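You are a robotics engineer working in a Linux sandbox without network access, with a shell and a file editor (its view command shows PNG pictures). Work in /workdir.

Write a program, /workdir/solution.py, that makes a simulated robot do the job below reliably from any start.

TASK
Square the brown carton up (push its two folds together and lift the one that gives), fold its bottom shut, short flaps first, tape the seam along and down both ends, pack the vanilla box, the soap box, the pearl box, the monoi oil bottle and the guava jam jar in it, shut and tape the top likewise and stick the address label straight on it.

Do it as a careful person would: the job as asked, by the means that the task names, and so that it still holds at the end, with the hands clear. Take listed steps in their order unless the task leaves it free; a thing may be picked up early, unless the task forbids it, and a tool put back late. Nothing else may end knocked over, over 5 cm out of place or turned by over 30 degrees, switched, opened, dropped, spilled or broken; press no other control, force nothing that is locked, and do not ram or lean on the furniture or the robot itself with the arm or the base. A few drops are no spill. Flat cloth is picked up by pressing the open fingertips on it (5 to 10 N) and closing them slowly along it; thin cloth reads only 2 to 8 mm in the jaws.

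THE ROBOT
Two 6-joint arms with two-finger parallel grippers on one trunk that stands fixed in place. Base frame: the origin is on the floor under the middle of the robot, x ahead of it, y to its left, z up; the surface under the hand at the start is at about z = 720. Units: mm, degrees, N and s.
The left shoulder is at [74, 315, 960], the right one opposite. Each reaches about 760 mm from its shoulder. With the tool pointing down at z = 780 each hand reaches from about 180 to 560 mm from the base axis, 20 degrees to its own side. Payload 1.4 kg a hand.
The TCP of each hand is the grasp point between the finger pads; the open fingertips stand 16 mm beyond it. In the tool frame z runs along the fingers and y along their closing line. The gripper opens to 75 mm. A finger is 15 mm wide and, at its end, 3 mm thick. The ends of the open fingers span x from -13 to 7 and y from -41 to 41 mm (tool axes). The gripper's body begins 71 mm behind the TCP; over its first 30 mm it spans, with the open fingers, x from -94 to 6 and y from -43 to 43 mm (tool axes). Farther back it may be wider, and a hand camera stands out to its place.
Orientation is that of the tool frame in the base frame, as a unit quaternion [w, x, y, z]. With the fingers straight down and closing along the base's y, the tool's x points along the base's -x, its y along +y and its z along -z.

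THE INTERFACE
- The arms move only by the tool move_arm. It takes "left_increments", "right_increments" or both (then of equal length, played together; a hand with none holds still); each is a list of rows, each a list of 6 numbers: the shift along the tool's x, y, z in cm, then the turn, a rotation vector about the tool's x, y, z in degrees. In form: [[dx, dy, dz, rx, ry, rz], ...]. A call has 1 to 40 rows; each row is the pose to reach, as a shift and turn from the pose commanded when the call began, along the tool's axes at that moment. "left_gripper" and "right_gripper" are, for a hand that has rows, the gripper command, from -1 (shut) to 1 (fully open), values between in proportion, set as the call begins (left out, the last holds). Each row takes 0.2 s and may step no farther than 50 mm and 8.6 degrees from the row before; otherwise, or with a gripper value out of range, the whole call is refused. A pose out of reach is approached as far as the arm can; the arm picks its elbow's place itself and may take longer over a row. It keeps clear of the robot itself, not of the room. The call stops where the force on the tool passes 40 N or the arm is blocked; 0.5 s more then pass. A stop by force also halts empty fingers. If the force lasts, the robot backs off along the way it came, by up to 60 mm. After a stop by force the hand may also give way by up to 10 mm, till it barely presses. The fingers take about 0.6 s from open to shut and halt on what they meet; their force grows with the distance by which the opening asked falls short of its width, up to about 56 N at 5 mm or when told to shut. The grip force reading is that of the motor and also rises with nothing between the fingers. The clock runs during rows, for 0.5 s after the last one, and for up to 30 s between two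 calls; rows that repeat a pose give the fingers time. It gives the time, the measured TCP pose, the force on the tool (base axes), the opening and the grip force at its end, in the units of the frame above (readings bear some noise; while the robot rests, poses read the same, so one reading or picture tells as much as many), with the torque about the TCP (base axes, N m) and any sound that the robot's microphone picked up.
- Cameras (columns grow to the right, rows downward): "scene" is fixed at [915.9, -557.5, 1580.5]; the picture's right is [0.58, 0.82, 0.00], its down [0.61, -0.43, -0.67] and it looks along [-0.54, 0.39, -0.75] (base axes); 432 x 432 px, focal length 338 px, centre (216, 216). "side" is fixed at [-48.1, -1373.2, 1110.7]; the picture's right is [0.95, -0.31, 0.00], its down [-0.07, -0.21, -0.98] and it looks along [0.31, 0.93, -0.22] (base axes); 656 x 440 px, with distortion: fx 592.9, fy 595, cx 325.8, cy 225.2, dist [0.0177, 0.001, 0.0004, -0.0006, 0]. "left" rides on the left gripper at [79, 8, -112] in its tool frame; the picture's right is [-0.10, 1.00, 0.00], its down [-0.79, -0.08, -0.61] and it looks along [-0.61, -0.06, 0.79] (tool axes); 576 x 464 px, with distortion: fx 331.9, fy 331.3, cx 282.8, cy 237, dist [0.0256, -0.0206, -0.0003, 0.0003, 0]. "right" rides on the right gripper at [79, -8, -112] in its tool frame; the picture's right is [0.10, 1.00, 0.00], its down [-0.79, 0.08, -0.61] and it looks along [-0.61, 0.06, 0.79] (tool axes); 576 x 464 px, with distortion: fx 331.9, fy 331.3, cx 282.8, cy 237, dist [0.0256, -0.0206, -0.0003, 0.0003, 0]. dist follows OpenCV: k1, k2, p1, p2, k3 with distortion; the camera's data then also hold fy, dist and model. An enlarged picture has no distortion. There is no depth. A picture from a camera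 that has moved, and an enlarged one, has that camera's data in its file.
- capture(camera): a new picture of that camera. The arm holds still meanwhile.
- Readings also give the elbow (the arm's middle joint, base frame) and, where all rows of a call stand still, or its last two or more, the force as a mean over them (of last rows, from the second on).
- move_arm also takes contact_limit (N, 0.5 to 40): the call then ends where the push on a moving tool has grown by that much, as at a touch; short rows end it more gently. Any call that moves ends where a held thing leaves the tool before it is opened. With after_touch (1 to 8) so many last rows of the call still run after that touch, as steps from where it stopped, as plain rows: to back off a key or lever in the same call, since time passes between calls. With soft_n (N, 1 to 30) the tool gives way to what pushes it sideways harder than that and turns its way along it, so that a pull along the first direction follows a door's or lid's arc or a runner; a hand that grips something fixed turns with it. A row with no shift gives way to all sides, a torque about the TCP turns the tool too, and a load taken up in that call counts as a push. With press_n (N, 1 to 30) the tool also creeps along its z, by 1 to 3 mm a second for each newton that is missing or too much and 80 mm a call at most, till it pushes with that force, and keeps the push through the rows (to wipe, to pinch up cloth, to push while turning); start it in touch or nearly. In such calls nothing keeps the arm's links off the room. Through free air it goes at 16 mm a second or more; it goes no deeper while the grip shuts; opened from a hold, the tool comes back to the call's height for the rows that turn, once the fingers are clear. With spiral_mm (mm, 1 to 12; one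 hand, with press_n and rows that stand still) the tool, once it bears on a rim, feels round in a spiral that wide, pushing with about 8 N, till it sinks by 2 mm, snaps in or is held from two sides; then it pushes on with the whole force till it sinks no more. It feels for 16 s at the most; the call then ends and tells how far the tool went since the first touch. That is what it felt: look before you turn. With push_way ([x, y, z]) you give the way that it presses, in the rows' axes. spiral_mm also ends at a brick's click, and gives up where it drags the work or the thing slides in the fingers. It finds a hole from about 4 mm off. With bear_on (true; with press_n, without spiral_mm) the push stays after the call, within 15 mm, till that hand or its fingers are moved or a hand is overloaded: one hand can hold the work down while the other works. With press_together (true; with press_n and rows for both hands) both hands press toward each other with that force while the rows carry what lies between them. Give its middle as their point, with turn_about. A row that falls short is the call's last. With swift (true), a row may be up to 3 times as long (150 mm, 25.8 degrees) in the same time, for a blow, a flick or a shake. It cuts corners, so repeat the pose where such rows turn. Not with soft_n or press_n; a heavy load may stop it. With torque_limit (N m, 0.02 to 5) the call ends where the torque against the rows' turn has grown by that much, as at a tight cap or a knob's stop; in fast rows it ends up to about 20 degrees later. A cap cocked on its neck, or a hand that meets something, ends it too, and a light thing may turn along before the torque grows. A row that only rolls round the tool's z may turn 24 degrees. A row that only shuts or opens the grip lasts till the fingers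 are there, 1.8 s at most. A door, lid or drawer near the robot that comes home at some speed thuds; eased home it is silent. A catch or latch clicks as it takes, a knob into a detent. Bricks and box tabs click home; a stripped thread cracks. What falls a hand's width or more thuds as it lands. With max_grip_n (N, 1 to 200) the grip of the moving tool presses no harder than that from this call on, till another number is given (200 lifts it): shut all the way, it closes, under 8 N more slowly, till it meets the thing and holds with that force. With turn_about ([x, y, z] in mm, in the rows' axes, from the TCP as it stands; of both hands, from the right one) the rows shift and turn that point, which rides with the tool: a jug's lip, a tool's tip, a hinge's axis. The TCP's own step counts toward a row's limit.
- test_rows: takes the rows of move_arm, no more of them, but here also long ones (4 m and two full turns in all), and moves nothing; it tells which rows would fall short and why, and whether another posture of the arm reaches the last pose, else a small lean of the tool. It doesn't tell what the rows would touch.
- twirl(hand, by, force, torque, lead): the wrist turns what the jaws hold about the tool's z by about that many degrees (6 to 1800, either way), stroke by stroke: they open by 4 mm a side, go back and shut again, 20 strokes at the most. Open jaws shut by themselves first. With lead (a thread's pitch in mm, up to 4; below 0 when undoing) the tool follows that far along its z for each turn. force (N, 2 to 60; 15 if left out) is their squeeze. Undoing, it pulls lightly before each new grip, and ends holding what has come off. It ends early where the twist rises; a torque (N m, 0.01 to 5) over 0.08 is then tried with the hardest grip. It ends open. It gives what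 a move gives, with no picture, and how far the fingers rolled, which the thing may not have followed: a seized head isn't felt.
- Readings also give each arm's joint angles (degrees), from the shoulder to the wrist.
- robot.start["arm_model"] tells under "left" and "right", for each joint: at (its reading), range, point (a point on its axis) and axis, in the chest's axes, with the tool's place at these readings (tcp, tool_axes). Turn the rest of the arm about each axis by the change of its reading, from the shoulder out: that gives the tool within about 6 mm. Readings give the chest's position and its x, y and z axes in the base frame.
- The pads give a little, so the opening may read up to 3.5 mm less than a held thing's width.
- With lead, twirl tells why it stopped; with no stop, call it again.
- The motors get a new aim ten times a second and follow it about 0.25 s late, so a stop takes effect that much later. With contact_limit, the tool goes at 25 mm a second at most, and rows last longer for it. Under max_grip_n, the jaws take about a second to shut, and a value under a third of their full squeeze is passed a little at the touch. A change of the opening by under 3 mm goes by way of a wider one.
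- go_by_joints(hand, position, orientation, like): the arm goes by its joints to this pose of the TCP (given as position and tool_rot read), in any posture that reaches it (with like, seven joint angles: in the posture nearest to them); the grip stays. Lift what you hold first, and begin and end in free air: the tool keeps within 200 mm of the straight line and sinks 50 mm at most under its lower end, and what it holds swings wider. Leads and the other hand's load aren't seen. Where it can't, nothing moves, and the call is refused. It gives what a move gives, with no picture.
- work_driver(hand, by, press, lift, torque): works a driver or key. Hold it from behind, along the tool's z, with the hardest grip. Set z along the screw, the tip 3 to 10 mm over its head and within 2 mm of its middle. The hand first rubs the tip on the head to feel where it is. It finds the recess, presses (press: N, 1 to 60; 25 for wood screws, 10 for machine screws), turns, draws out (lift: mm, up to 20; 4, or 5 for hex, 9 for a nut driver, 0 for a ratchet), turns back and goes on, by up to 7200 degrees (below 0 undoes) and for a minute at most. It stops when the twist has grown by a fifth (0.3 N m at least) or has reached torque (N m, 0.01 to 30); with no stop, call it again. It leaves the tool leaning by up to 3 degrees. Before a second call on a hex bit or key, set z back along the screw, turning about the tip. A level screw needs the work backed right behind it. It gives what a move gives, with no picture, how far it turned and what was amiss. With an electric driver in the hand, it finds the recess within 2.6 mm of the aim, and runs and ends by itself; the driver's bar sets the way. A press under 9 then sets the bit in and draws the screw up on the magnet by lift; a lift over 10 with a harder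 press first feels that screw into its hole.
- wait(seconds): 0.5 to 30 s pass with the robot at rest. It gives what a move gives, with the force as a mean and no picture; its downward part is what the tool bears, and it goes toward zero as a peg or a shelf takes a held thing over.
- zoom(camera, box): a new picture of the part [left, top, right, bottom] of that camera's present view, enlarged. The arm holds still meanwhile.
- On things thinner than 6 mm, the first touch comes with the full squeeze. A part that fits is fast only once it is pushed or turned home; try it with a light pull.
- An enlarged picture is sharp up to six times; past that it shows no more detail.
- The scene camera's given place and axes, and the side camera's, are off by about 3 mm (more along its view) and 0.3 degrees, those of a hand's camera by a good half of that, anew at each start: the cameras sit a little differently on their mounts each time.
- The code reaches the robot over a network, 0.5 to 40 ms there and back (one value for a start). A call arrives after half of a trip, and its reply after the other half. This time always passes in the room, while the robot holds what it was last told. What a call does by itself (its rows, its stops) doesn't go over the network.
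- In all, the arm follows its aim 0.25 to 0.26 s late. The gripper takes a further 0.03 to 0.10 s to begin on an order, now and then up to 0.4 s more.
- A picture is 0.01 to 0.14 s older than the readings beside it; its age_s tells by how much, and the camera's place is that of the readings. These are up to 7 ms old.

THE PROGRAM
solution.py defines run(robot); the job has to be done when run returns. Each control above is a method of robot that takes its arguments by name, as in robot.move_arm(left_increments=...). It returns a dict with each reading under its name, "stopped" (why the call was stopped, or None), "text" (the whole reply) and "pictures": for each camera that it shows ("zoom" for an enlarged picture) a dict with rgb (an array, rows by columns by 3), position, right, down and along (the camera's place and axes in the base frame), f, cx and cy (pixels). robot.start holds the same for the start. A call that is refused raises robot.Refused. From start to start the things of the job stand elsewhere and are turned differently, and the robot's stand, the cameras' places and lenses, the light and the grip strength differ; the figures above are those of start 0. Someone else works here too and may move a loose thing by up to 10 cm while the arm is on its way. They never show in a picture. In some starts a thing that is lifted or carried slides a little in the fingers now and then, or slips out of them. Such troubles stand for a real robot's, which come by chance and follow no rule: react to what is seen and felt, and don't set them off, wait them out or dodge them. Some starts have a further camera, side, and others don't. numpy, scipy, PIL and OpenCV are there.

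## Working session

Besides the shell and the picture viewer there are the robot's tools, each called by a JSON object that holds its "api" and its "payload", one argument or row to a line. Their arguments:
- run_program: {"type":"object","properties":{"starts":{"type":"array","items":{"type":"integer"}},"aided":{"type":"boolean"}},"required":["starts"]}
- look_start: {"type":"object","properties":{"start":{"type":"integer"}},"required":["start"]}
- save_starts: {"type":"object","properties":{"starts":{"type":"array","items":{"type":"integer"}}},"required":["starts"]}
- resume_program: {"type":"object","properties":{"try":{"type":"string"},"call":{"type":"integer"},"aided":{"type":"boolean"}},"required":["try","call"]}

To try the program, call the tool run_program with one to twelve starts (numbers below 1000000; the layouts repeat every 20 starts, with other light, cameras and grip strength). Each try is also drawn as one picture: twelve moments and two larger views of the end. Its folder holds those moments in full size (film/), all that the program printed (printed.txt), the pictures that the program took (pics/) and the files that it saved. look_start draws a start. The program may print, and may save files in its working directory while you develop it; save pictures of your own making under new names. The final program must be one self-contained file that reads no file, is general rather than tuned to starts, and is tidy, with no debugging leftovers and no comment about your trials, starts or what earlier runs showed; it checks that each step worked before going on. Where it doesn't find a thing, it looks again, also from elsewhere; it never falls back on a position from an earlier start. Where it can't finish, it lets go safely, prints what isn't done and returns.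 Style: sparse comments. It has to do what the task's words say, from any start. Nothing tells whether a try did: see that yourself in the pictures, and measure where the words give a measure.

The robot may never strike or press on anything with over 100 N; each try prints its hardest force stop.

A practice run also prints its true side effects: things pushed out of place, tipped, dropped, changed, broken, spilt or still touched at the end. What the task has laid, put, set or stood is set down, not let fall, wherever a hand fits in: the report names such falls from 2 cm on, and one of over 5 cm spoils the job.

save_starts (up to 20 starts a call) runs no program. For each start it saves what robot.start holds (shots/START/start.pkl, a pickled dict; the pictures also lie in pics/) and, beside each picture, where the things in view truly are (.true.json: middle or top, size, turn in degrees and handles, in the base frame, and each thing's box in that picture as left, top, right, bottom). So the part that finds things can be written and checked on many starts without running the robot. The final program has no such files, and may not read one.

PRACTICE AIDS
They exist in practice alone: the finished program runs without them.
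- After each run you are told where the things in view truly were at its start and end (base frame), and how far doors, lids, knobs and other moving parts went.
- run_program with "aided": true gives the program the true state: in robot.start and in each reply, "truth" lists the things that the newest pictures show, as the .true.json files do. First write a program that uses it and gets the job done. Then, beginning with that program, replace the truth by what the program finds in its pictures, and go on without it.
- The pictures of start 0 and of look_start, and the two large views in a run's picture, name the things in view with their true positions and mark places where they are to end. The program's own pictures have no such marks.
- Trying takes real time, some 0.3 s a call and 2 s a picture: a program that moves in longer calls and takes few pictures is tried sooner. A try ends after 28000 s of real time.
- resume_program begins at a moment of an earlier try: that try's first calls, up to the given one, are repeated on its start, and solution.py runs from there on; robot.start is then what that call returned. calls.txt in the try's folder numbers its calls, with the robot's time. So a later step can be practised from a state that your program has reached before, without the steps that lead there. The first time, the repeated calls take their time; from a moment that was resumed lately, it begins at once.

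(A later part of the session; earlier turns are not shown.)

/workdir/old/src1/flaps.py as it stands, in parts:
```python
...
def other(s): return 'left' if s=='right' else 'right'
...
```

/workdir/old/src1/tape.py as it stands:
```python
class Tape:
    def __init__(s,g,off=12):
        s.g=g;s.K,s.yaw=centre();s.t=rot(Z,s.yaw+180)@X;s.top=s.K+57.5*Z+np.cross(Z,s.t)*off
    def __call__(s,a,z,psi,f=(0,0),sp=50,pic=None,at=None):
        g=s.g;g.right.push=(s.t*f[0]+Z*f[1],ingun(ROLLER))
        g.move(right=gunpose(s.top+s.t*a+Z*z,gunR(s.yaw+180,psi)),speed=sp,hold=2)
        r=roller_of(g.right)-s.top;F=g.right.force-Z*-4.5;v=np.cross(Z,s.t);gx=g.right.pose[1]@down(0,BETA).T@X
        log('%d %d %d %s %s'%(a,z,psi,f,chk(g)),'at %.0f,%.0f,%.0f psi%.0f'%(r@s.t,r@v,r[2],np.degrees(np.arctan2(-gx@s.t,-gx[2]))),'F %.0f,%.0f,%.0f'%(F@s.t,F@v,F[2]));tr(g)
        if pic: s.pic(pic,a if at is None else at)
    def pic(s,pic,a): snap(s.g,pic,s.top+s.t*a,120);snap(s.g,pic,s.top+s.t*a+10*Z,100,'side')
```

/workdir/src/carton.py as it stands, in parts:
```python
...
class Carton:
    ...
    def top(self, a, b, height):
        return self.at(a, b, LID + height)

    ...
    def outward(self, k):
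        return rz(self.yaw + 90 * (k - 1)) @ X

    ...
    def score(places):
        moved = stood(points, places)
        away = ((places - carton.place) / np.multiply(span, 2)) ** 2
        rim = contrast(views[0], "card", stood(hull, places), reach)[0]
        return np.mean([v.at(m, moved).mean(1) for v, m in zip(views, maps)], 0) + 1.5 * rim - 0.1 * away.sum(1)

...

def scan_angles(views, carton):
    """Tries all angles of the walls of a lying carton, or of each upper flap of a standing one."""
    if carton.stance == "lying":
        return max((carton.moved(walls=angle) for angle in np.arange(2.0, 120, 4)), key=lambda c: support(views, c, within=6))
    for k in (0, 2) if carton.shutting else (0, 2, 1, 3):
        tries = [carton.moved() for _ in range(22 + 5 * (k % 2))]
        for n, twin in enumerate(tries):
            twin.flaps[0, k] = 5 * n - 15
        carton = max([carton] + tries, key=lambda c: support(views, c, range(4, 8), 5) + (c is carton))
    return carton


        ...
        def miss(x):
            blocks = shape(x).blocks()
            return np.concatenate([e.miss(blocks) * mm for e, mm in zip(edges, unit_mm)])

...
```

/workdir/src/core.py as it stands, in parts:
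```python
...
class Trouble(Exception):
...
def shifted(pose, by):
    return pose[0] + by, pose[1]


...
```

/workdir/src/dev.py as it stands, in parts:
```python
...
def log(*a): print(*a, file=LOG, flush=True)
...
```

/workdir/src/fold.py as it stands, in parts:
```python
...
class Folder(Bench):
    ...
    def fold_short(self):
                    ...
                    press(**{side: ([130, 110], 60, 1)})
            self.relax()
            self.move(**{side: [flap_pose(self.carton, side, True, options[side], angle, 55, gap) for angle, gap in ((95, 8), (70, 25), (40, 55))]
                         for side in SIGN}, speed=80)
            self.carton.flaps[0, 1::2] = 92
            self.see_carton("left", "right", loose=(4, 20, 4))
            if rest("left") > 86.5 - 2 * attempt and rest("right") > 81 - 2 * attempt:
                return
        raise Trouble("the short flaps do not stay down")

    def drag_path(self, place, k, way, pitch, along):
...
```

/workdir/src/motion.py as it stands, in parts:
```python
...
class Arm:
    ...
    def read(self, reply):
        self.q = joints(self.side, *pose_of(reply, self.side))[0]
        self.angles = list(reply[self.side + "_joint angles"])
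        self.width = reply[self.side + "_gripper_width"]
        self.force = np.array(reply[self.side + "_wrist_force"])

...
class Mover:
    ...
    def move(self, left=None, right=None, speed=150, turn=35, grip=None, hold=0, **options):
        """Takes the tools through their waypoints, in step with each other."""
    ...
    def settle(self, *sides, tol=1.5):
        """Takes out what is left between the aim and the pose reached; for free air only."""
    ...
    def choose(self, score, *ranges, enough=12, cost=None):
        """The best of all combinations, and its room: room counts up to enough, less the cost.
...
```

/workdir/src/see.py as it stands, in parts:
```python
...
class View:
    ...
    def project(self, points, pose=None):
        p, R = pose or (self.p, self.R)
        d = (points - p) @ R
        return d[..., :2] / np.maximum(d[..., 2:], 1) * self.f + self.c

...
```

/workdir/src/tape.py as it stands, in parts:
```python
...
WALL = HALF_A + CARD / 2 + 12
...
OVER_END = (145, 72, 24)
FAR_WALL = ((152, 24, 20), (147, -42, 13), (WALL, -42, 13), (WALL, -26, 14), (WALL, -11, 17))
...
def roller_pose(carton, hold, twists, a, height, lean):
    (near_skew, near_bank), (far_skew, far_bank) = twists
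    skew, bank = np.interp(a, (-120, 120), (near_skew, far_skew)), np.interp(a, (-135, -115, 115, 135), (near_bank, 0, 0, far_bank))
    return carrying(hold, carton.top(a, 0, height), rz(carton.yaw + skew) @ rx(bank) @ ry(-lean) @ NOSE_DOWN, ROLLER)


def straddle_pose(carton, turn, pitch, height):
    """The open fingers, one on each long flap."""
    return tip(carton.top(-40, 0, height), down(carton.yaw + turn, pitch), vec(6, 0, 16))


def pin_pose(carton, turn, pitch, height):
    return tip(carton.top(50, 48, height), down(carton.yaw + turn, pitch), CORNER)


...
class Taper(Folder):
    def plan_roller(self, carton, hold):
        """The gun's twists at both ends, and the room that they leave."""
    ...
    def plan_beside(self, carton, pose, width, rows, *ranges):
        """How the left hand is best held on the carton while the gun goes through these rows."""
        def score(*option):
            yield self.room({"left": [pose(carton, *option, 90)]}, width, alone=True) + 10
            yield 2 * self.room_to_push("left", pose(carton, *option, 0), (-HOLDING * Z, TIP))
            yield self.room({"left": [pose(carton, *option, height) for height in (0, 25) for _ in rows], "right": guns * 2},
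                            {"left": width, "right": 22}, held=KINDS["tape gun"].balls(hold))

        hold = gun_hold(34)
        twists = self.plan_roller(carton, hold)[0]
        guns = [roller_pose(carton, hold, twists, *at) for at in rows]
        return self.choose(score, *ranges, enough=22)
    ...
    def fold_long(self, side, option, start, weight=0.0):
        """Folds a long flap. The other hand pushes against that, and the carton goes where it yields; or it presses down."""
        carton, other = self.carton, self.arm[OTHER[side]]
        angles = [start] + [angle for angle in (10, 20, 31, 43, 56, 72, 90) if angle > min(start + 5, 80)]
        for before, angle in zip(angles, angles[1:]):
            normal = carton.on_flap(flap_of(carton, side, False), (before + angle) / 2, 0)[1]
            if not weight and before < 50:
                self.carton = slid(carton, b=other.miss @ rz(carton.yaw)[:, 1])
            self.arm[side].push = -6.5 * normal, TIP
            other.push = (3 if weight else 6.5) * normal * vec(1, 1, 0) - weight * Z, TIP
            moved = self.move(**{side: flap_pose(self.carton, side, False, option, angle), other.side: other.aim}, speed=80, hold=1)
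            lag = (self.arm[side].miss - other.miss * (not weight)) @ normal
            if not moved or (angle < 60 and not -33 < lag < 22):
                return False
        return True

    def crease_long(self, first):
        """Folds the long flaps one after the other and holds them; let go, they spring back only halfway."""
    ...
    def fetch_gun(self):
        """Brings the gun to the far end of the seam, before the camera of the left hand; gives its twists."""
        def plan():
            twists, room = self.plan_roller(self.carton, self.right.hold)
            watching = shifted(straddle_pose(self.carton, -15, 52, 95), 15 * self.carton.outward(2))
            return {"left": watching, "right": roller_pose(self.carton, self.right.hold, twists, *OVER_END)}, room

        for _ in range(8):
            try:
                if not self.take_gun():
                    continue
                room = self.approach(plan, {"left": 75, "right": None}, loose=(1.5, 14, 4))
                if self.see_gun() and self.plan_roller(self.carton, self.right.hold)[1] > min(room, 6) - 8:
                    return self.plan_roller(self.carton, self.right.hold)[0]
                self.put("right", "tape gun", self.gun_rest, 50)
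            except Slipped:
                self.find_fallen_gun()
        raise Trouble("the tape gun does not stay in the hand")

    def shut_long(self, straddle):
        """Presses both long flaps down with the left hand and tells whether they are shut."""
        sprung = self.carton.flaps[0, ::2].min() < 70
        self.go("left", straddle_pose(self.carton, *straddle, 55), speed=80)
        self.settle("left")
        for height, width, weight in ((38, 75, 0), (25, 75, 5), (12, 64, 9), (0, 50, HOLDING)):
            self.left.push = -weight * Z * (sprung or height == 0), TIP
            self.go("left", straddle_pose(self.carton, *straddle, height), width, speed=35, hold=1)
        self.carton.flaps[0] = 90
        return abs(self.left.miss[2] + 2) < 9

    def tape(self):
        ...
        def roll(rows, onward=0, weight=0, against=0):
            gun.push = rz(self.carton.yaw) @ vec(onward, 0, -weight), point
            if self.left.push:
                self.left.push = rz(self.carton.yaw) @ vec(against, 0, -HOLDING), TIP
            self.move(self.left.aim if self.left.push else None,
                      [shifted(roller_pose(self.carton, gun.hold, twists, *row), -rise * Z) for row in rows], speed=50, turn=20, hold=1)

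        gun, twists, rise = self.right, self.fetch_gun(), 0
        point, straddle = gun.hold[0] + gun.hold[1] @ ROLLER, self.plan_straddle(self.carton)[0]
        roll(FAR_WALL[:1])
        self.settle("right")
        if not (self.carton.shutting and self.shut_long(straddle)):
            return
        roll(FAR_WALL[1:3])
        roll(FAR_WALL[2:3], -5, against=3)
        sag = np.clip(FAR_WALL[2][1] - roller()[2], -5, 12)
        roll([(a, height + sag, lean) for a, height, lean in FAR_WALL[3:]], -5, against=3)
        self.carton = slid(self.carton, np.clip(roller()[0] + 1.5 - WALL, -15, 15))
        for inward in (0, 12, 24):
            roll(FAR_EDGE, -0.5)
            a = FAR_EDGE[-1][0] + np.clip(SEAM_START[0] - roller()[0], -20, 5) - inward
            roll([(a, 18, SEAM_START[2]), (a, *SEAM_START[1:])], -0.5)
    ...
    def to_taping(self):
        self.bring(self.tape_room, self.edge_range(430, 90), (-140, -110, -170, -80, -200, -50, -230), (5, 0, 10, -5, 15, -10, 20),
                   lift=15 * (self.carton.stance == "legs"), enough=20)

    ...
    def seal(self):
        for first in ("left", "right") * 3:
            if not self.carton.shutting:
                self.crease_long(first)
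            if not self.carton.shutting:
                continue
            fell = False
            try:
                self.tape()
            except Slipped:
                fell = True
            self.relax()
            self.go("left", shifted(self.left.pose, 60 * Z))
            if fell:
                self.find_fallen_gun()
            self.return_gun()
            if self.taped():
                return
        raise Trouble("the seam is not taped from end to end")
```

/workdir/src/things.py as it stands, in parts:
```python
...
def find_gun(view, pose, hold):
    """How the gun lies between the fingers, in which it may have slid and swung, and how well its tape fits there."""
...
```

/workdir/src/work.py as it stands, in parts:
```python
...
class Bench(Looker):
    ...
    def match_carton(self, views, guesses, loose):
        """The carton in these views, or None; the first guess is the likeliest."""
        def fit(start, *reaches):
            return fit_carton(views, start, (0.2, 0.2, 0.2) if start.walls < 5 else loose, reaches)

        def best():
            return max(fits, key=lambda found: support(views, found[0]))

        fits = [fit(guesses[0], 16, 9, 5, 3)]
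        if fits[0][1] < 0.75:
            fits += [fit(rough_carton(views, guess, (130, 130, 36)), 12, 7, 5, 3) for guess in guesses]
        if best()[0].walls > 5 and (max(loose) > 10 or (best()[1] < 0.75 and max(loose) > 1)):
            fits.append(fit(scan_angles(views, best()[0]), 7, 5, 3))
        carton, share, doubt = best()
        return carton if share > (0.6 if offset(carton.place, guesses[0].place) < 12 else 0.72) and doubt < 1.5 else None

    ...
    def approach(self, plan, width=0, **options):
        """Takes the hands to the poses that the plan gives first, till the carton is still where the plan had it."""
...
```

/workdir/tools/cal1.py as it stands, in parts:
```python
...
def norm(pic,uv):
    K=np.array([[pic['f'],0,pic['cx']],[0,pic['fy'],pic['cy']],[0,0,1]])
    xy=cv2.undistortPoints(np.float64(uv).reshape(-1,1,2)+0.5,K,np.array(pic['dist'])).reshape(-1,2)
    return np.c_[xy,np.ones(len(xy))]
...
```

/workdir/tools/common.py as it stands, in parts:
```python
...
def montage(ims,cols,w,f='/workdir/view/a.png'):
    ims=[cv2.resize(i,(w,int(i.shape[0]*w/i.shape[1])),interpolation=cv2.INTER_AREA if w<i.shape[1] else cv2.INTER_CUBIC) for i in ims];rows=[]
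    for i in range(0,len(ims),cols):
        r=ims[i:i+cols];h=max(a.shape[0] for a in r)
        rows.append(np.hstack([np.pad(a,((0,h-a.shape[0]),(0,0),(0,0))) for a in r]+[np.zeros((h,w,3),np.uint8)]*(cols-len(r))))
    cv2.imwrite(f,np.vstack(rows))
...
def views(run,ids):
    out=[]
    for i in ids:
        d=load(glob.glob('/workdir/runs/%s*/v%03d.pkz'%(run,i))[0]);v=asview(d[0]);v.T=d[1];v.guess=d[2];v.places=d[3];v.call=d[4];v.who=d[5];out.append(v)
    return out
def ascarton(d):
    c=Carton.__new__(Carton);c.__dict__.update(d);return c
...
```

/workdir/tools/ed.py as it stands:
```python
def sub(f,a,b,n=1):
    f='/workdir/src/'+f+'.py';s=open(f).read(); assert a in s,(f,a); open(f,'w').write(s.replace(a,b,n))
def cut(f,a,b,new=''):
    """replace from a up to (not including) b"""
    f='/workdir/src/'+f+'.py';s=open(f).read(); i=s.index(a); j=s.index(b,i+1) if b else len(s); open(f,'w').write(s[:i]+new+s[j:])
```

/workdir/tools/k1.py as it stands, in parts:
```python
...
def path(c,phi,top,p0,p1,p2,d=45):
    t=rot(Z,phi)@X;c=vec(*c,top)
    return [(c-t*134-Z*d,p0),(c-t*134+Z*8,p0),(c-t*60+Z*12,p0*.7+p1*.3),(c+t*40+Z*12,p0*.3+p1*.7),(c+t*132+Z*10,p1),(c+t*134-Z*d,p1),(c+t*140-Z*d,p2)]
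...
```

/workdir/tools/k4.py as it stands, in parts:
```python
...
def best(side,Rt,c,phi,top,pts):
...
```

```bash
cd /workdir && sed -n '1,/def to_label/p' src/pack.py
```

```text
# Packing and labelling

FLOOR = TABLE + 6
# For each thing: its place in the carton and how far it leans as it goes in, then the height, width and force of the grip
SLOTS = {
    "vanilla box": ((48, -45, -11), 21, 36, 20),
    "soap box": ((78, 40, 12), 21, 46, 20),
    "pearl box": ((78, -30, -9), 23, 52, 20),
    "monoi oil bottle": ((-2, -45, -8), 60, 36, 30),
    "guava jam jar": ((15, -2, 0), 57, 38, 30),
    "toppled monoi oil bottle": ((6, -45, -11), 20, 36, 30),
    "toppled guava jam jar": ((22, -3, -10), 24, 46, 30),
}
# The pitches, and the shifts along the thing, with which it may be gripped
GRIPS = {
    "vanilla box": ((30, 38, 46), (0, 12)),
    "soap box": ((40, 34, 46), (-6, -14)),
    "pearl box": ((40, 34, 46), (-6, -14)),
    "monoi oil bottle": ((4, 9, 0), (0,)),
    "guava jam jar": ((7, 11, 4), (0,)),
    "toppled monoi oil bottle": ((10, 8), (0,)),
    "toppled guava jam jar": ((15, 13, 18), (0,)),
}


def good_grasp(name, place, pitch, along, skew=0):
    return vec(*place[:2], TABLE + SLOTS[name][1]) + along * rz(place[2]) @ X, down(place[2] + skew, pitch)


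def opening(name, skew=0):
    return 75 if skew else min(SLOTS[name][2] + 24, 75)


def slot_path(carton, name, pitch, along, turn, tilt):
    """From above the flaps down to the thing's place; it enters near the middle and tilted, for the sake of reach."""
    (a, b, lean), height, width, _ = SLOTS[name]
    a, b = a + along, b - height * np.sin(np.radians(lean))
    height += FLOOR - TABLE + width / 2 * np.sin(np.radians(abs(lean)))

    def pose(a, b, up, tilt):
        return carton.floor(a, b, height + up), rz(carton.yaw) @ rx(lean * (up < 100)) @ down(turn, pitch + tilt)

    return [pose(a + 1.2 * tilt, 0, 215, tilt), pose(a + tilt, 0.2 * b, 145, 0.7 * tilt), pose(a + 0.5 * tilt, 0.8 * b, 78, 0.3 * tilt),
            pose(a, b, 20, 0), pose(a, b, 0, 0)]


def gapes(view, carton):
    """Whether the carton is open at the top, where a shut one is evenly bright; None if that is hidden."""
    points = np.array([carton.floor(a, b, HEIGHT + FLAP) for a in range(-105, 106, 15) for b in (-70, -55, -40, 40, 55, 70)])
    light = view.at(cv2.GaussianBlur(np.float32(view.rgb), (0, 0), 2), points).sum(1)[view.at(view.clear, points) > 0]
    return np.percentile(light, 10) < 0.7 * np.percentile(light, 90) if len(light) > 45 else None


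def label_grasp(place, turn, roll, inward=12, up=1.0):
    return tip(vec(*place[:2], TABLE + 75 + up) + rz(place[2]) @ X * (inward - 57), down(place[2] + turn, 60) @ rz(roll))


# The label hangs from the fingers: its far end touches first, then it is bowed down. Along, height and pitch.
LAYING = ((-25, 110, 62), (-25, 80, 62), (-25, 66, 62), (-32, 55, 62), (-42, 42, 62), (-50, 26, 60), (-54, 16, 56))
LEAVING = ((-62, 15, 56), (-70, 16, 56), (-80, 18, 56), (-105, 22, 56))
LABEL_B = 37


def label_pose(carton, turn, roll, a, height, pitch):
    return tip(carton.top(a, LABEL_B, height), down(carton.yaw + turn, pitch) @ rz(roll), TIP * X)


def dab_pose(carton, way, lean, turn, height, a=28, b=LABEL_B):
    return touching(carton.top(a, b, height), leaning(carton.yaw + way, lean) @ down(carton.yaw + turn), Z)


class Packer(Taper):
    def plan_pick(self, side, name, *grip):
        """The heading from which the thing is best gripped so, and the room that leaves."""
        def score(yaw):
            pose = good_grasp(name, vec(*place[:2], yaw), *grip)
            return self.room({side: [pose, hover(pose), shifted(pose, 70 * Z)]}, opening(name, *grip[2:]), ("table", name), True)

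        place, period = self.places[name], KINDS[name].period
        return self.choose(score, place[2] + np.arange(0, 360, period) if period else heading(place - base(side)) + vec(0, 25, -25, 50, -50, 75, -75))

    def plan_slot(self, carton, side, name, pitch, along):
        panels = carton.blocks()[:8]

        def score(turn, tilt):
            return self.room({side: slot_path(carton, name, pitch, along, turn, tilt)}, SLOTS[name][2] + 8, alone=True, also=panels) + 8

        return self.choose(score, (0,), (0, 12, 24), cost=lambda turn, tilt: 0.1 * tilt)

    def slot_room(self, carton, side, *names):
        for name in names:
            yield self.choose(lambda *grip: self.plan_slot(carton, side, name, *grip)[1], *GRIPS[name])[1]

    def plan_pack(self, side, name):
        def score(*grip):
            yield self.plan_pick(side, name, *grip)[1]
            yield self.plan_slot(self.carton, side, name, *grip)[1]

        return self.choose(score, *GRIPS[name])

    def take_good(self, side, name, grip):
        self.places[name][2] = self.plan_pick(side, name, *grip)[0][0]
        return self.pick(side, name, lambda place: good_grasp(name, place, *grip), opening(name, *grip[2:]), *SLOTS[name][2:])

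    def restage(self, side, name):
        """Moves a thing to where it can be gripped as its place in the carton needs; closing jaws turn what lies askew."""
        def score(x, y, turn):
            self.places[name] = place = vec(x, y, heading(vec(x, y, 0) - base(side)) + turn)
            pose = good_grasp(name, place, *grip[:2])
            yield self.distance(placed(KINDS[name].filling, *standing(place)), (name,)) - 10
            yield self.room({side: [pose, shifted(pose, 100 * Z)]}, 70, ("table", name), True)
            yield self.plan_pack(side, name)[1]

        start, (length, width, _) = self.places[name], KINDS[name].size
        alongs, skews = (length * vec(0, -0.2, 0.2, -0.33, -0.42), (0, -15, 15, -30, 30)) if length > 1.5 * width else ((0,), (0,))
        grip = self.choose(lambda *grip: self.plan_pick(side, name, *grip)[1], (10, 20, 30, 40, 47, 52), alongs, skews,
                           cost=lambda pitch, along, skew: 0.1 * (pitch + abs(along) + 2 * abs(skew)))[0]
        next(score(*self.choose(score, self.edge + vec(45, 80, 120, 160, 200, 250), SIGN[side] * vec(330, 280, 380, 430, 230, 480, 530, 180), (0, 30, -30))[0]))
        place, self.places[name] = self.places[name], start
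        if self.take_good(side, name, grip):
            self.put(side, name, place, opening(name))
            return True

    def stow(self, side, name, grip):
        def plan():
            option = self.plan_slot(self.carton, side, name, *grip)[0]
            return {side: slot_path(self.carton, name, *grip, *option)[0]}, option

        option = self.approach(plan, None)
        planned = slot_path(self.carton, name, *grip, *option)
        self.go(side, planned[0])
        self.settle(side)
        self.go(side, planned[1], speed=80)
        self.set_in(side, name, planned)

    def set_in(self, side, name, planned):
        for along in (0, -8, 8, 0):
            path = [shifted(pose, along * self.carton.outward(1)) for pose in planned]
            self.go(side, path[2:4], speed=80)
            if self.lower(side, path[4]):
                break
            self.arm[side].bias = np.zeros(6)
        self.leave(side, name, path)

    def leave(self, side, name, path):
        self.let_go(side, SLOTS[name][2] + 8)
        self.go(side, path[3::-1], speed=100)

    def reseat(self, side, name, grip):
        """A thing that has fallen into the carton is felt for at its place, taken up and set down."""
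        arm, (_, _, width, force) = self.arm[side], SLOTS[name]
        path = slot_path(self.carton, name, *grip, *self.plan_slot(self.carton, side, name, *grip)[0])
        borne = arm.load, arm.held
        self.let_go(side, width + 16)
        self.go(side, [pose for pose in path[:4] if pose[0][2] < arm.pose[0][2]] + path[4:], speed=50)
        if abs(self.grip(side, 0, force) - width + 1.5) > 5:
            return self.leave(side, name, path)
        arm.load, arm.held = borne
        self.go(side, path[3], speed=60)
        self.set_in(side, name, path)

    def pack(self, side, name):
        staged, inside, grip = 0, False, None
        for _ in range(14):
            try:
                if inside:
                    return self.reseat(side, name, grip)
                name = next(form for form in forms(name) if form in self.places)
                grip, room = self.plan_pack(side, name)
                if room < min(next(self.slot_room(self.carton, side, name)) - 2, 3) - 4 * staged:
                    staged += bool(self.restage(side, name))
                elif self.take_good(side, name, grip):
                    return self.stow(side, name, grip)
            except Slipped:
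                inside = self.carton.covers(self.arm[side].pose[0])
                if not inside:
                    self.find_dropped(side, name)
        raise Trouble("the %s is not packed" % name)

    def turn_over(self):
        for _ in range(4):
            before = self.carton
            self.turn_carton(OVER, lambda carton: self.slot_room(carton, "right", "vanilla box"),
                             self.edge_range(400, 110), (-40, 0, -80, 40), (0, 10, -10))
            self.carton.flaps[1] = 90
            self.home()
            self.see_carton(loose=(1.5, 8, 1), others=[self.carton.moved(before.place)])
            turned = gapes(self.zoom(self.carton.top(0, 0, 0), 220), self.carton)
            if turned or (turned is None and gapes(self.look("right", self.carton.top(0, 0, FLAP), 300, 0, 22), self.carton)):
                return
            self.note_carton(before.moved(self.carton.place))
        raise Trouble("the carton does not turn over")

    def pack_all(self):
        """The right hand puts the vanilla box at the far end; the carton is then turned about for the left hand."""
        for side, some, yaw in (("right", GOODS[:1], 0), ("left", GOODS[1:], -180)):
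            s = SIGN[side]
            self.note_carton(self.carton.facing(yaw))
            self.bring(lambda carton: self.slot_room(carton, side, *some[::-1]),
                       self.edge_range(400, 100), s * vec(100, 60, 140, 20, -20, 180), -s * vec(30, 20, 40, 10, 50), lift=0)
            for name in some:
                self.pack(side, name)

    def to_short(self):
        self.bring(self.short_room, self.edge_range(400, 95), (0, 30, -30, 60, -60), (-90, -80, -100), lift=0)

    def plan_dab(self, carton, turn, roll):
        lefts = [label_pose(carton, turn, roll, *at) for at in (LAYING[-1], LEAVING[-1])]
        ranges = (90, 120, 60), (36,), (60, 30, 90)
        return self.choose(lambda *option: self.room({"left": lefts, "right": [dab_pose(carton, *option, h) for h in (0, 0)]}, {"left": 10, "right": 0}) - 10,
                           *ranges, enough=10)

    def plan_label(self, carton):
        def score(turn, roll):
            grasp = label_grasp(self.places["label"], turn, roll)
            yield self.room({"left": [grasp, hover(grasp), shifted(grasp, 120 * Z)]}, 34, ("label", "table", "carton"), True, [carton.bulk()])
            yield self.room({"left": [label_pose(carton, turn, roll, *at) for at in LAYING[::3] + LEAVING[-1:]]}, 10, alone=True)
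            yield self.plan_dab(carton, turn, roll)[1]

        return self.choose(score, (0, -12, 12), (90, -90), enough=10, cost=lambda turn, roll: 0.3 * abs(turn) + (roll < 0))

    def to_label(self):
```

```bash
cd /workdir && cp -r src src_bak_1200 && python3 - <<'E'
exec(open('tools/ed.py').read())
sub('tape','''            lag = (self.arm[side].miss - other.miss * (not weight)) @ normal
            if not moved or (angle < 60 and not -33 < lag < 22):
                return False
''','''            miss = self.arm[side].miss - other.miss * (not weight)
            # On a flap that has caught on a short one, the finger lags or slides toward the crease
            free = -33 < miss @ normal < 22 if angle < 60 else np.linalg.norm(miss) < (30 if angle < 90 else 20)
            if not (moved and free):
                return False
''')
sub('tape','''def pin_pose(''','''def watch_pose(carton, turn, aside):
    return shifted(straddle_pose(carton, turn, 52, 95), aside * carton.outward(2))


def pin_pose(''')
sub('tape','''            twists, room = self.plan_roller(self.carton, self.right.hold)
            watching = shifted(straddle_pose(self.carton, -15, 52, 95), 15 * self.carton.outward(2))
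            return {"left": watching, "right": roller_pose(self.carton, self.right.hold, twists, *OVER_END)}, room
''','''            def score(*option):
                return self.room({"left": [watch_pose(self.carton, *option)] * 2, "right": guns}, widths)

            twists, room = self.plan_roller(self.carton, self.right.hold)
            guns = [roller_pose(self.carton, self.right.hold, twists, *at) for at in (OVER_END, FAR_WALL[0])]
            watch = self.choose(score, (-15, -30, -45), (15, 50, 90), enough=22)[0]
            return {"left": watch_pose(self.carton, *watch), "right": guns[0]}, room

        widths = {"left": 75, "right": None}''')
sub('tape','''widths = {"left": 75, "right": None}
        for _''','''widths = {"left": 75, "right": None}
        for _''') if False else None
sub('tape','self.approach(plan, {"left": 75, "right": None}, loose','self.approach(plan, widths, loose')
sub('tape','''        return abs(self.left.miss[2] + 2) < 9
''','''        return abs(self.left.miss[2] + 2) < 9 and np.linalg.norm(self.left.miss) < 24
''')
sub('tape','''            self.move(self.left.aim if self.left.push else None,
                      [shifted(roller_pose(self.carton, gun.hold, twists, *row), -rise * Z) for row in rows], speed=50, turn=20, hold=1)
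''','''            path = [shifted(roller_pose(self.carton, gun.hold, twists, *row), -rise * Z) for row in rows]
            return self.move(self.left.aim if self.left.push else None, path, speed=50, turn=20, hold=1)
''')
sub('tape','''        roll(FAR_WALL[:1])
        self.settle("right")
        if not (self.carton.shutting and self.shut_long(straddle)):
            return
''','''        if not (self.carton.shutting and roll(FAR_WALL[:1])):
            return
        self.settle("right")
        if not self.shut_long(straddle):
            return
''')
E
grep -n -A16 "def fetch_gun" src/tape.py; grep -n -A3 "def shutting" src/carton.py; grep -h "tape/shut_long" runs/07[89]_start*/log.txt | awk '{print $5}' | python3 -c "
import sys,numpy as np
e=np.array([list(map(float,l.strip()[1:].split(','))) for l in sys.stdin]); n=np.linalg.norm(e,axis=1); print(np.sort(n)[-14:])"; grep "tape/shut_long\|tape/roll" runs/079_start104/log.txt | tail -22 | head -9 | cut -c1-150
```

```text
196:    def fetch_gun(self):
197-        """Brings the gun to the far end of the seam, before the camera of the left hand; gives its twists."""
198-        def plan():
199-            def score(*option):
200-                return self.room({"left": [watch_pose(self.carton, *option)] * 2, "right": guns}, widths)
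201-
202-            twists, room = self.plan_roller(self.carton, self.right.hold)
203-            guns = [roller_pose(self.carton, self.right.hold, twists, *at) for at in (OVER_END, FAR_WALL[0])]
204-            watch = self.choose(score, (-15, -30, -45), (15, 50, 90), enough=22)[0]
205-            return {"left": watch_pose(self.carton, *watch), "right": guns[0]}, room
206-
207-        widths = {"left": 75, "right": None}
208-        for _ in range(8):
209-            try:
210-                if not self.take_gun():
211-                    continue
212-                room = self.approach(plan, widths, loose=(1.5, 14, 4))
30:    def shutting(self):
31-        """Whether both long flaps are far enough down to hide the short ones."""
32-        return self.flaps[0, ::2].min() > 42
33-
[16.03121954 16.15549442 16.34013464 16.55294536 16.82260384 17.20465053
 17.29161647 17.49285568 18.49324201 20.83266666 21.61018278 32.09361307
 32.69556545 32.78719262]
m564 t1050 tape/shut_long l e0,0,0 F-2,3,-1 T[152,0,54 b0] R[150,-1,53] 
m567 t1053 tape/shut_long l e0,0,0 F0,2,-1 T[152,0,54 b0] R[150,-1,53] 
m568 t1056 tape/shut_long l e-12,22,-21 F-2,6,3 T[151,0,54 b0] R[150,-1,53] brow=469,-268,777,-167,90 ftf=74 guav=463,-184,756,-104,0 mono=446,-225,76
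m571 t1060 tape/shut_long l e-11,27,-15 F0,2,10 T[163,18,60 b-2] R[162,6,59] brow=466,-272,777,-170,90 btf=55 ftf=53 guav=464,-188,756,-107,0 mono=446
m572 t1061 tape/shut_long l e-11,30,-3 F-1,2,16 L80 T[161,28,59 b-2] R[162,6,60] brow=462,-277,777,-172,90 btf=48 guav=463,-192,756,-109,0 mono=443,-2
m573 t1064 tape/roll l e-11,30,-3 F-1,1,17 L80 r e4,8,6 F5,-1,-4 w21 T[145,35,-36 b-2] R[146,15,-36] 
m574 t1065 tape/roll l e-9,32,-4 F-6,4,18 r e-3,8,10 F-2,0,-5 w21 T[139,36,-31 b-2] R[133,17,-32] 
m575 t1066 tape/roll l e-9,32,-4 F-5,3,17 r e-2,8,4 F7,0,-4 w21 T[139,37,-10 b-2] R[133,16,-12] 
m576 t1069 tape/roll l e-11,30,-3 F-2,2,17 L80 r e4,4,10 F5,0,-4 w21 T[132,33,35 b-2] R[130,11,33] 
```

```bash
cd /workdir && python3 - <<'E'
exec(open('tools/ed.py').read())
sub('carton','''def scan_angles(views, carton):
    """Tries all angles of the walls of a lying carton, or of each upper flap of a standing one."""''','''def scan_angles(views, carton, span):
    """Tries all angles of the walls of a lying carton, or those within the span for each upper flap of a standing one."""''')
sub('carton','''        carton = max([carton] + tries, key=''','''        tries = [twin for twin in tries if abs(twin.flaps[0, k] - carton.flaps[0, k]) < span]
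        carton = max([carton] + tries, key=''')
sub('work','''            fits.append(fit(scan_angles(views, best()[0]), 7, 5, 3))
''','''            fits.append(fit(scan_angles(views, best()[0], 180 if max(loose) > 10 or guesses[0].shutting else 30), 7, 5, 3))
''')
sub('fold','''                return
        raise Trouble("the short flaps do not stay down")''','''                return
            self.move(**{side: shifted(arm.aim, 60 * Z) for side, arm in self.arm.items()}, speed=80)
        raise Trouble("the short flaps do not stay down")''')
sub('tape','''        for first in ("left", "right") * 3:
            if not self.carton.shutting:
                self.crease_long(first)
''','''        for attempt, first in enumerate(("left", "right") * 3):
            if attempt and self.carton.flaps[0, ::2].max() < 30:
                self.to_taping()
            if not self.carton.shutting:
                self.crease_long(first)
''')
E
grep -n "scan_angles" src/*.py tools/*.py | cut -c1-120; cat tools/t50.py; cat tools/common.py | head -60
```

```text
src/carton.py:119:def scan_angles(views, carton, span):
src/work.py:55:            fits.append(fit(scan_angles(views, best()[0], 180 if max(loose) > 10 or guesses[0].shutting e
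exec(open('/workdir/tools/common.py').read())
# all tape checks in runs
import re
pre=sys.argv[1:]
for p in pre:
  for d in sorted(glob.glob('/workdir/runs/%s*'%p)):
    run=os.path.basename(d)
    ids=sorted(int(f[-7:-4]) for f in glob.glob(d+'/v*.pkz'))
    V=[]
    for i in ids:
        dd=load(d+'/v%03d.pkz'%i)
        if 'taped' in dd[5] and 'see_carton' not in dd[5]:
            v=asview(dd[0]);v.T=dd[1];v.guess=dd[2];v.who=dd[5];V.append(v)
    for a,b in zip(V[::2],V[1::2]):
        c=ascarton(b.guess)
        print(run,a.id,b.id,c.stance,[[None if s is None else round(float(s),2) for s in [tape_share(vs,c,e) for e in (-1,0,1)]] for vs in ([a,b],[a],[b])])
import pickle,json,glob,sys,os,zlib,time
for _f in 'core body motion see carton eyes things work fold tape pack job'.split():
    if os.path.exists(f'/workdir/src/{_f}.py'): exec(compile(open(f'/workdir/src/{_f}.py').read(),_f+'.py','exec'))
STEPS=[s for _,ss in STAGES for s in ss]
np.set_printoptions(precision=1,suppress=True,linewidth=200)
def start(s): return pickle.load(open(f'/workdir/shots/{s}/start.pkl','rb'))
def truth(s):
    T={}
    for c in ['scene','left','right','side']:
        f=f'/workdir/shots/{s}/pics/000_{c}.true.json'
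        if os.path.exists(f):
            for t in json.load(open(f))['things']: T.setdefault(t['name'],t)
    return T
def flat(T):
    if 'brown carton' in T: t=T['brown carton'];return vec(*t['centre'][:2],t['yaw']+90)
    t=T['brown carton back wall'];a=t['axis'];yaw=np.degrees(np.arctan2(-a[1],-a[0]))
    return vec(*(vec(*t['centre'])+rz(yaw)@vec(0,170,-10))[:2],yaw)
def load(f): return pickle.loads(zlib.decompress(open(f,'rb').read()))
def asview(d):
    v=View.__new__(View);v.__dict__.update(d);v.maps={};return v
def montage(ims,cols,w,f='/workdir/view/a.png'):
    ims=[cv2.resize(i,(w,int(i.shape[0]*w/i.shape[1])),interpolation=cv2.INTER_AREA if w<i.shape[1] else cv2.INTER_CUBIC) for i in ims];rows=[]
    for i in range(0,len(ims),cols):
        r=ims[i:i+cols];h=max(a.shape[0] for a in r)
        rows.append(np.hstack([np.pad(a,((0,h-a.shape[0]),(0,0),(0,0))) for a in r]+[np.zeros((h,w,3),np.uint8)]*(cols-len(r))))
    cv2.imwrite(f,np.vstack(rows))
def draw(v,blocks=None,text='',only=None):
    im=v.rgb[:,:,::-1].copy();im[v.clear==0]=im[v.clear==0]*.6+[70,0,70]
    if blocks is not None:
        e=Edges(v,blocks,only).match(5)
        for u,o,h in zip(e.uv,e.outer,e.hits(2.5)): cv2.circle(im,(int(u[0]*8),int(u[1]*8)),12,((0,255,0) if h else (0,0,255)) if o else ((255,255,0) if h else (255,0,255)),-1,cv2.LINE_AA,3)
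    cv2.putText(im,text,(4,22),0,.7,(0,255,255),2);return im
GUNS={0:(424,-371,10),1:(374,-421,10),5:(435,-401,17)}
def trueplace(T,name):
    t=T.get({'label':'address label','tape gun':'blue tape gun'}.get(name,name))
    return None if t is None else vec(*t['centre'][:2],t['yaw']+90*(name=='label'))
def drawthing(im,v,name,place,col=(0,255,255)):
    for sh,pts in KINDS[name].parts: cv2.polylines(im,[cv2.convexHull(np.int32(8*v.project(stood(pts+TABLE*Z,place[None])[0])))],True,col,1,cv2.LINE_AA,3)
def views(run,ids):
    out=[]
    for i in ids:
        d=load(glob.glob('/workdir/runs/%s*/v%03d.pkz'%(run,i))[0]);v=asview(d[0]);v.T=d[1];v.guess=d[2];v.places=d[3];v.call=d[4];v.who=d[5];out.append(v)
    return out
def ascarton(d):
    c=Carton.__new__(Carton);c.__dict__.update(d);return c
def trueflaps(T,c):
    out=np.full(4,np.nan)
    for n,t in T.items():
        if n.endswith('flap') and t['pivot'][2]>c.centre[2]+20:
            d=vec(*t['pivot'])-c.centre;out[np.argmax([unit(d*[1,1,0])@c.outward(k) for k in range(4)])]=t['now']
    return out
def groups(run):
    V=views(run,sorted(int(f[-7:-4]) for f in glob.glob('/workdir/runs/%s*/v*.pkz'%run)));G=[]
    for v in V:
        if 'see_carton' not in v.who or 'look' in v.who: continue
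        if v.name=='scene':G.append([v])
        elif G:G[-1].append(v)
    return G
```

```bash
cd /workdir && cat > tools/t60.py <<'E'
exec(open('/workdir/tools/common.py').read())
V=views('079_start101',[110,111,115,119])
ims=[]
for v in V:
    im=v.rgb[:,:,::-1].copy(); c=ascarton(v.guess)
    if 'taped' in v.who:
        for d in range(12,36,4):
            for b in (-9,9,-42,42): cv2.circle(im,tuple(np.int32(v.project(c.top(-(WALL-12),b,-d)))),1,(0,255,0),-1)
    ims.append(im); print(v.who)
montage(ims,2,640)
E
python3 tools/t60.py; grep -n "GUN\|snap\|rip" runs/079_start101/log.txt | cut -c1-140 | tail -30
```

```text
taped/look
seal/taped
fetch_gun/see_gun
fetch_gun/see_gun
366:  grip left 33.9
390:  grip left 38.4
441:  grip left 2.8
452:  grip left 2.7
490:  grip right 21.8
496:  GUN v108 True T[147,4,69 b1] R[148,-5,68]
508:  ! 931.0 ['heard: rip']
510:  ! 932.8 ['heard: rip']
514:  ! 937.4 ['heard: rip']
516:  ! 938.6 ['heard: rip']
520:  ! 949.4 ['heard: rip, rip, rip']
525:  ! 957.0 ['heard: rip']
531:  ! 964.5 ['heard: rip']
534:  ! 968.7 ['heard: snap, rip, snap']
556:  grip right 21.9
562:  GUN v115 False T[144,14,69 b1] R[143,1,74]
575:  grip right 21.7
581:  GUN v119 False T[143,8,66 b1] R[142,-2,72]
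597:  grip right 21.5
603:  GUN v123 True T[147,11,65 b1] R[147,2,65]
615:  ! 1114.5 ['heard: rip']
617:  ! 1116.2 ['heard: rip']
621:  ! 1120.8 ['heard: rip']
623:  ! 1121.9 ['heard: rip']
627:  ! 1132.7 ['heard: rip, rip, rip']
632:  ! 1139.9 ['heard: rip']
638:  ! 1147.3 ['heard: rip']
640:  ! 1149.1 ['heard: rip']
642:  ! 1151.5 ['heard: snap']
669:  grip left 0.2
```

View /workdir/view/a.png

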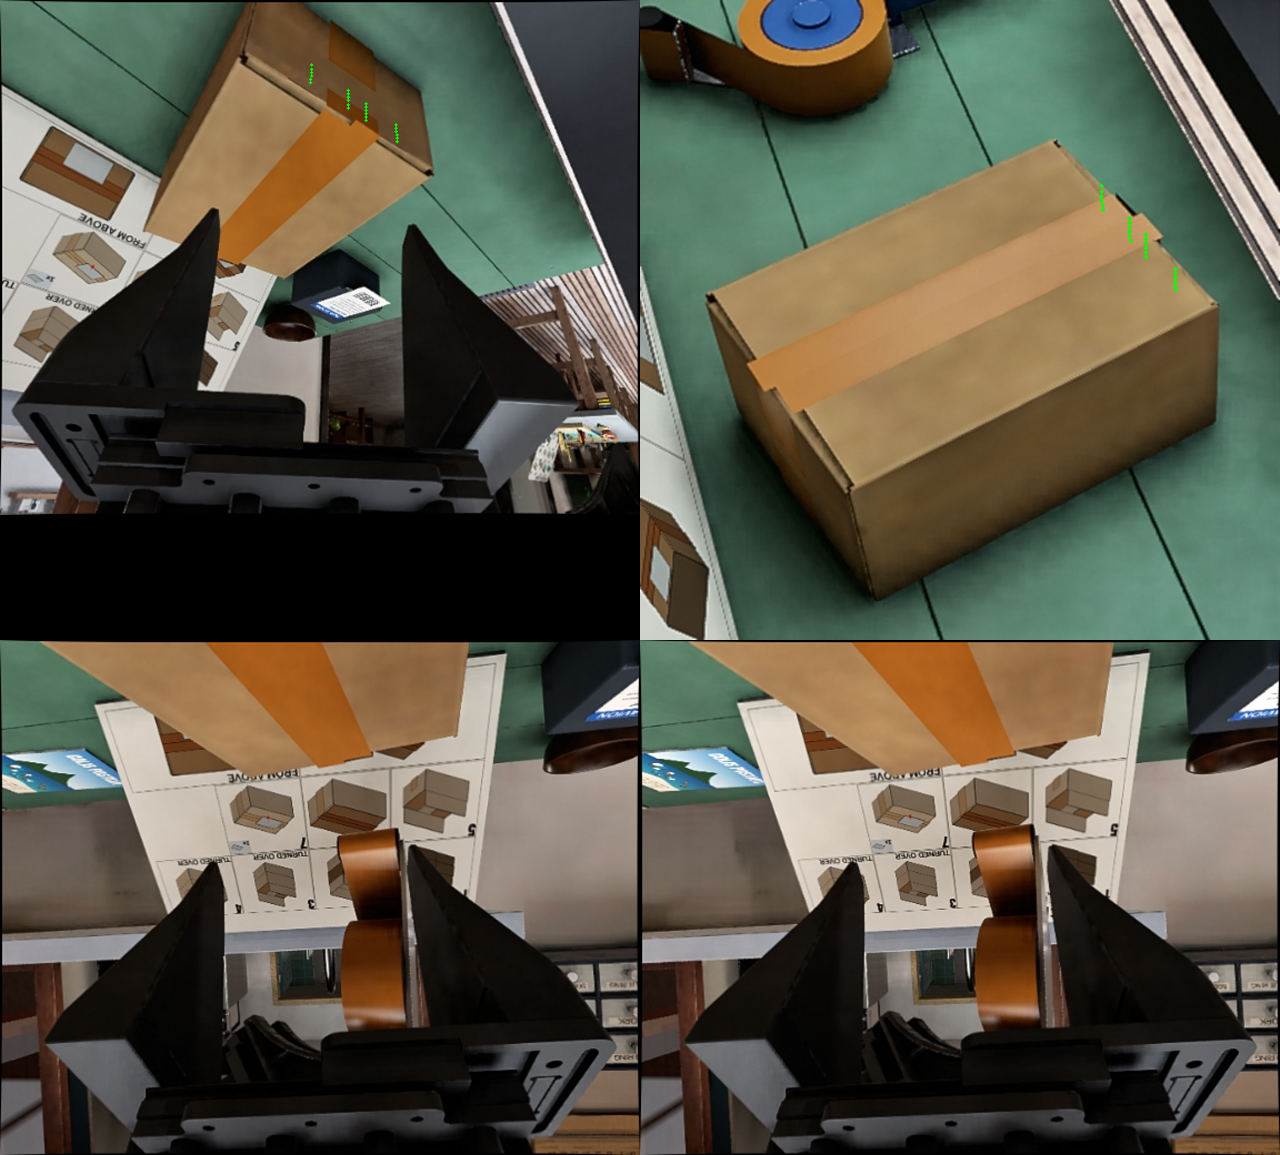

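```bash
cd /workdir && cat src/things.py | sed -n '/^def shade/,$p' | head -130; grep -n "def " src/things.py
```

```text
5:def slab(size, centre):
9:def drum(radius, low, high, x=0.0, y=0.0):
17:    def __init__(self, parts, solids, period, weight=0.8, middle=(0, 0, 20), ends=(0,), must_show=()):
22:    def blocks(self, place, level=TABLE):
25:    def balls(self, hold):
29:def standing(place, level=TABLE):
33:def packet(shade, size):
39:def toppled(kind):
66:def forms(name):
71:def contrast(view, shade, points, reach):
85:def likeness(views, parts, stand, reach):
97:def find(views, name, around, span, level=TABLE):
117:    def score(reach):
118:        def value(places):
119:            def stand(points):
133:def find_gun(view, pose, hold):
135:    def holds(rows):
138:    def score(reach):
139:        def value(rows):
151:def table_edge(views, covering=None):
159:def poster_foot(views, guess):
165:    def score(places):
173:def poster_blocks(foot):
```

```bash
cd /workdir && sed -n '44,150p' src/things.py; cat > tools/t61.py <<'E'
exec(open('/workdir/tools/common.py').read())
import re
for p in sys.argv[1:]:
  for d in sorted(glob.glob('/workdir/runs/%s*'%p)):
    run=os.path.basename(d); out=[]
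    for i in re.findall(r'GUN v(\d+)',open(d+'/log.txt').read()):
        v=views(run,[int(i)])[0]; pose,hold=v.arms['right'][:2]
        h,q=find_gun(v,pose,hold); out.append('%s:%.2f'%(i,q))
    print(run,*out)
E
time python3 tools/t61.py 079 078
```

```text
HANDLE = (133, 22, 32), (-86.5, -17, 29)
ROLL = drum(54, 5, 53, 37.5, 8.5)
TAPE = ("orange", ROLL), ("orange", drum(12, 5, 53, 141.5, -50.5))
KINDS = {
    "vanilla box": packet("white", (130, 36, 26)),
    "soap box": packet("pink", (72, 46, 28)),
    "pearl box": packet("dark", (52, 52, 35)),
    "monoi oil bottle": Kind([("yellow", drum(13.5, 61, 78)), ("yellow", drum(13.5, 78, 78)), ("other", np.vstack([drum(18, 3, 48), drum(13.5, 78, 78)]))],
                             [((36, 36, 78), (0, 0, 39))], 0),
    "guava jam jar": Kind([("gold", drum(19, 48, 66)), ("warm", np.vstack([drum(23, 4, 38), drum(19, 66, 66)])), ("red", drum(23, 4, 40))],
                          [((46, 46, 66), (0, 0, 33))], 0),
    "label": Kind([("white", slab((98, 76, 0), (-8, 0, 75))), ("blue", slab((16, 76, 0), (49, 0, 75)))],
                  [((140, 116, 74), (26, 0, 37)), ((114, 76, 2), (0, 0, 75))], 360),
    "tape gun": Kind([("blue", drum(37, 53, 53, 37.5, 8.5)), ("blue", slab(*HANDLE)), ("tape", ROLL)],
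                     [HANDLE, ((86, 86, 58), (37.5, 8.5, 29)), ((70, 60, 54), (120, -33, 27))], 360, 4.2, (20, 0, 29), must_show=[1]),
}
GOODS = list(KINDS)[:5]
KINDS.update({"toppled " + name: toppled(KINDS[name]) for name in GOODS[3:]})
COMPASS = (rz(np.arange(7, 360, 15)) @ X)[:, :2]


def forms(name):
    """The names of a thing as it stands and as it may lie."""
    return [form for form in KINDS if form.split()[-2:] == name.split()[-2:]]


def contrast(view, shade, points, reach):
    """How well the outline of a convex part has its colour within and not without: the sum and what of it is seen."""
    uv = view.project(points)
    ring = np.take_along_axis(uv, (uv @ COMPASS.T).argmax(1)[..., None], 1)
    edge = np.roll(ring, -1, 1) - ring
    length = np.linalg.norm(edge, axis=2)
    out = unit(edge[..., ::-1] * [1, -1])[:, :, None] * reach
    line = ring[:, :, None] + edge[:, :, None] * np.linspace(0.1, 0.9, 5)[:, None]
    image = view.soft(shade, 0.5 * reach)
    inner, outer = (cv2.remap(image, np.float32(line + k * out).reshape(len(uv), -1, 2), None, cv2.INTER_LINEAR) for k in (-1, 1))
    seen = inner[..., 1] * outer[..., 1] * np.repeat(length / (5 * length.sum(1, keepdims=True) + 1e-9), 5, 1)
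    return ((inner[..., 0] - outer[..., 0]) * seen).sum(1), seen.sum(1)


def likeness(views, parts, stand, reach):
    """For each trial pose, how well all parts show in all views; stand puts a part's points there."""
    total, seen = 0, 0.5
    for shade, points in parts:
        points = stand(points)
        for view in views:
            scale = view.scale(points.reshape(-1, 3).mean(0))
            value, share = contrast(view, shade, points, np.clip(round(2 * reach * scale) / 2, 1.5, 14))
            total, seen = total + value, seen + share
    return total / np.maximum(seen, 0.8 * len(parts))


def find(views, name, around, span, level=TABLE):
    """The best place (x, y, turn) for a thing within span of around, and how well it fits there.

    The search turns the thing about the middle of its first part.
    """
    kind = KINDS[name]
    shade, points = kind.parts[0]
    middle, half = (points.max(0) + points.min(0)) / 2, np.ptp(points, axis=0) / 2
    pivot, span = middle * [1, 1, 0], np.minimum(span, (1e3, 1e3, kind.period / 2))
    middle = middle - pivot + level * Z
    steps = [np.arange(-np.floor(s / d), np.floor(s / d) + 1) * d for s, d in zip(span, (7, 7, 8 if kind.size[0] > 60 else 15))]
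    grid = np.stack(np.meshgrid(*steps), -1).reshape(-1, 3)
    grid = np.vstack([grid + around + end * Z + rz(around[2] + end) @ pivot for end in kind.ends])
    inner, outer = (stood(middle + size * (rz(np.arange(0, 360, 60)) @ X), grid) for size in (0.6 * half, half + 24))
    filled = np.max([v.at(image, inner).mean(1) - 0.75 * v.at(image, outer).mean(1) for v in views for image in [v.soft(shade, 2).prod(-1)]], 0)
    grid = grid[np.argsort(-filled)[:min((filled > 0.1).sum(), 3000)]]
    views = [v for v in views if len(grid) and v.at(v.clear, stood(middle[None], grid)).any()]
    if not views:
        return vec(*around), 0.0

    def score(reach):
        def value(places):
            def stand(points):
                return stood(points - pivot + level * Z, places)

            lacking = sum(np.maximum(0.15 - likeness(views, [part], stand, 5), 0) for part in kind.must_show)
            return likeness(views, kind.parts, stand, reach) - 2 * lacking
        return value

    place = grid[score(5)(grid).argmax()]
    turn = 3 * (kind.period > 0)
    place = climb(score(3), place, (4, 4, 3 * turn), (2, 2, 3), 1)[0]
    place = climb(score(1.5), place, (2, 2, turn), (1, 1, 1.5), 3)[0]
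    return place - rz(place[2]) @ pivot, score(2.5)(place[None])[0]


def find_gun(view, pose, hold):
    """How the gun lies between the fingers, in which it may have slid and swung, and how well its tape fits there."""
    def holds(rows):
        return ry(rows[:, 2]) @ hold[0] + rows[:, :1] * X + rows[:, 1:2] * Z, ry(rows[:, 2]) @ hold[1]

    def score(reach):
        def value(rows):
            p, R = holds(rows)
            p, R = pose[0] + p @ pose[1].T, pose[1] @ R
            return (likeness([view], TAPE, lambda points: np.einsum("nij,mj->nmi", R, points) + p[:, None], reach)
                    - ((rows / (70, 70, 70)) ** 2).sum(1))
        return value

    row = climb(score(4), (0, 0, 0), (16, 16, 12), (4, 4, 1.5), 1)[0]
    row, quality = climb(score(2), row, (4, 4, 2), (2, 2, 1), 3)
    return tuple(part[0] for part in holds(row[None])), quality


079_start100 52:0.37 104:0.35
079_start101 60:0.24 108:0.21 115:0.18 119:0.19 123:0.20
079_start102 49:0.28 101:0.30
079_start103 53:0.47 120:0.36 127:0.34
079_start104 49:0.36 112:0.38 119:0.35
079_start105 49:0.29 110:0.21
079_start106 56:0.35 128:0.38
079_start107 56:0.32
079_start108 58:0.34 65:0.34 123:0.29
079_start109 52:0.37 108:0.34
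079_start110 49:0.39 115:0.40
079_start111 49:0.37 111:0.30
078_start80 49:0.37 56:0.01
078_start81 52:0.40 100:0.28
078_start82 49:0.39 56:0.34 109:0.39
078_start83 56:0.43 116:0.38
078_start84 49:0.35 114:0.37
078_start85 52:0.37 112:0.35
078_start86 53:0.34 124:0.34
078_start88 56:0.37 109:0.42
078_start89 49:0.38 56:0.26 63:0.25 70:0.30 77:0.31 84:0.38
078_start92 49:0.38 102:0.32
078_start94 54:0.31 108:0.39
078_start95 49:0.25 108:0.43
real	0m3.587s
user	0m3.512s
sys	0m0.459s
```

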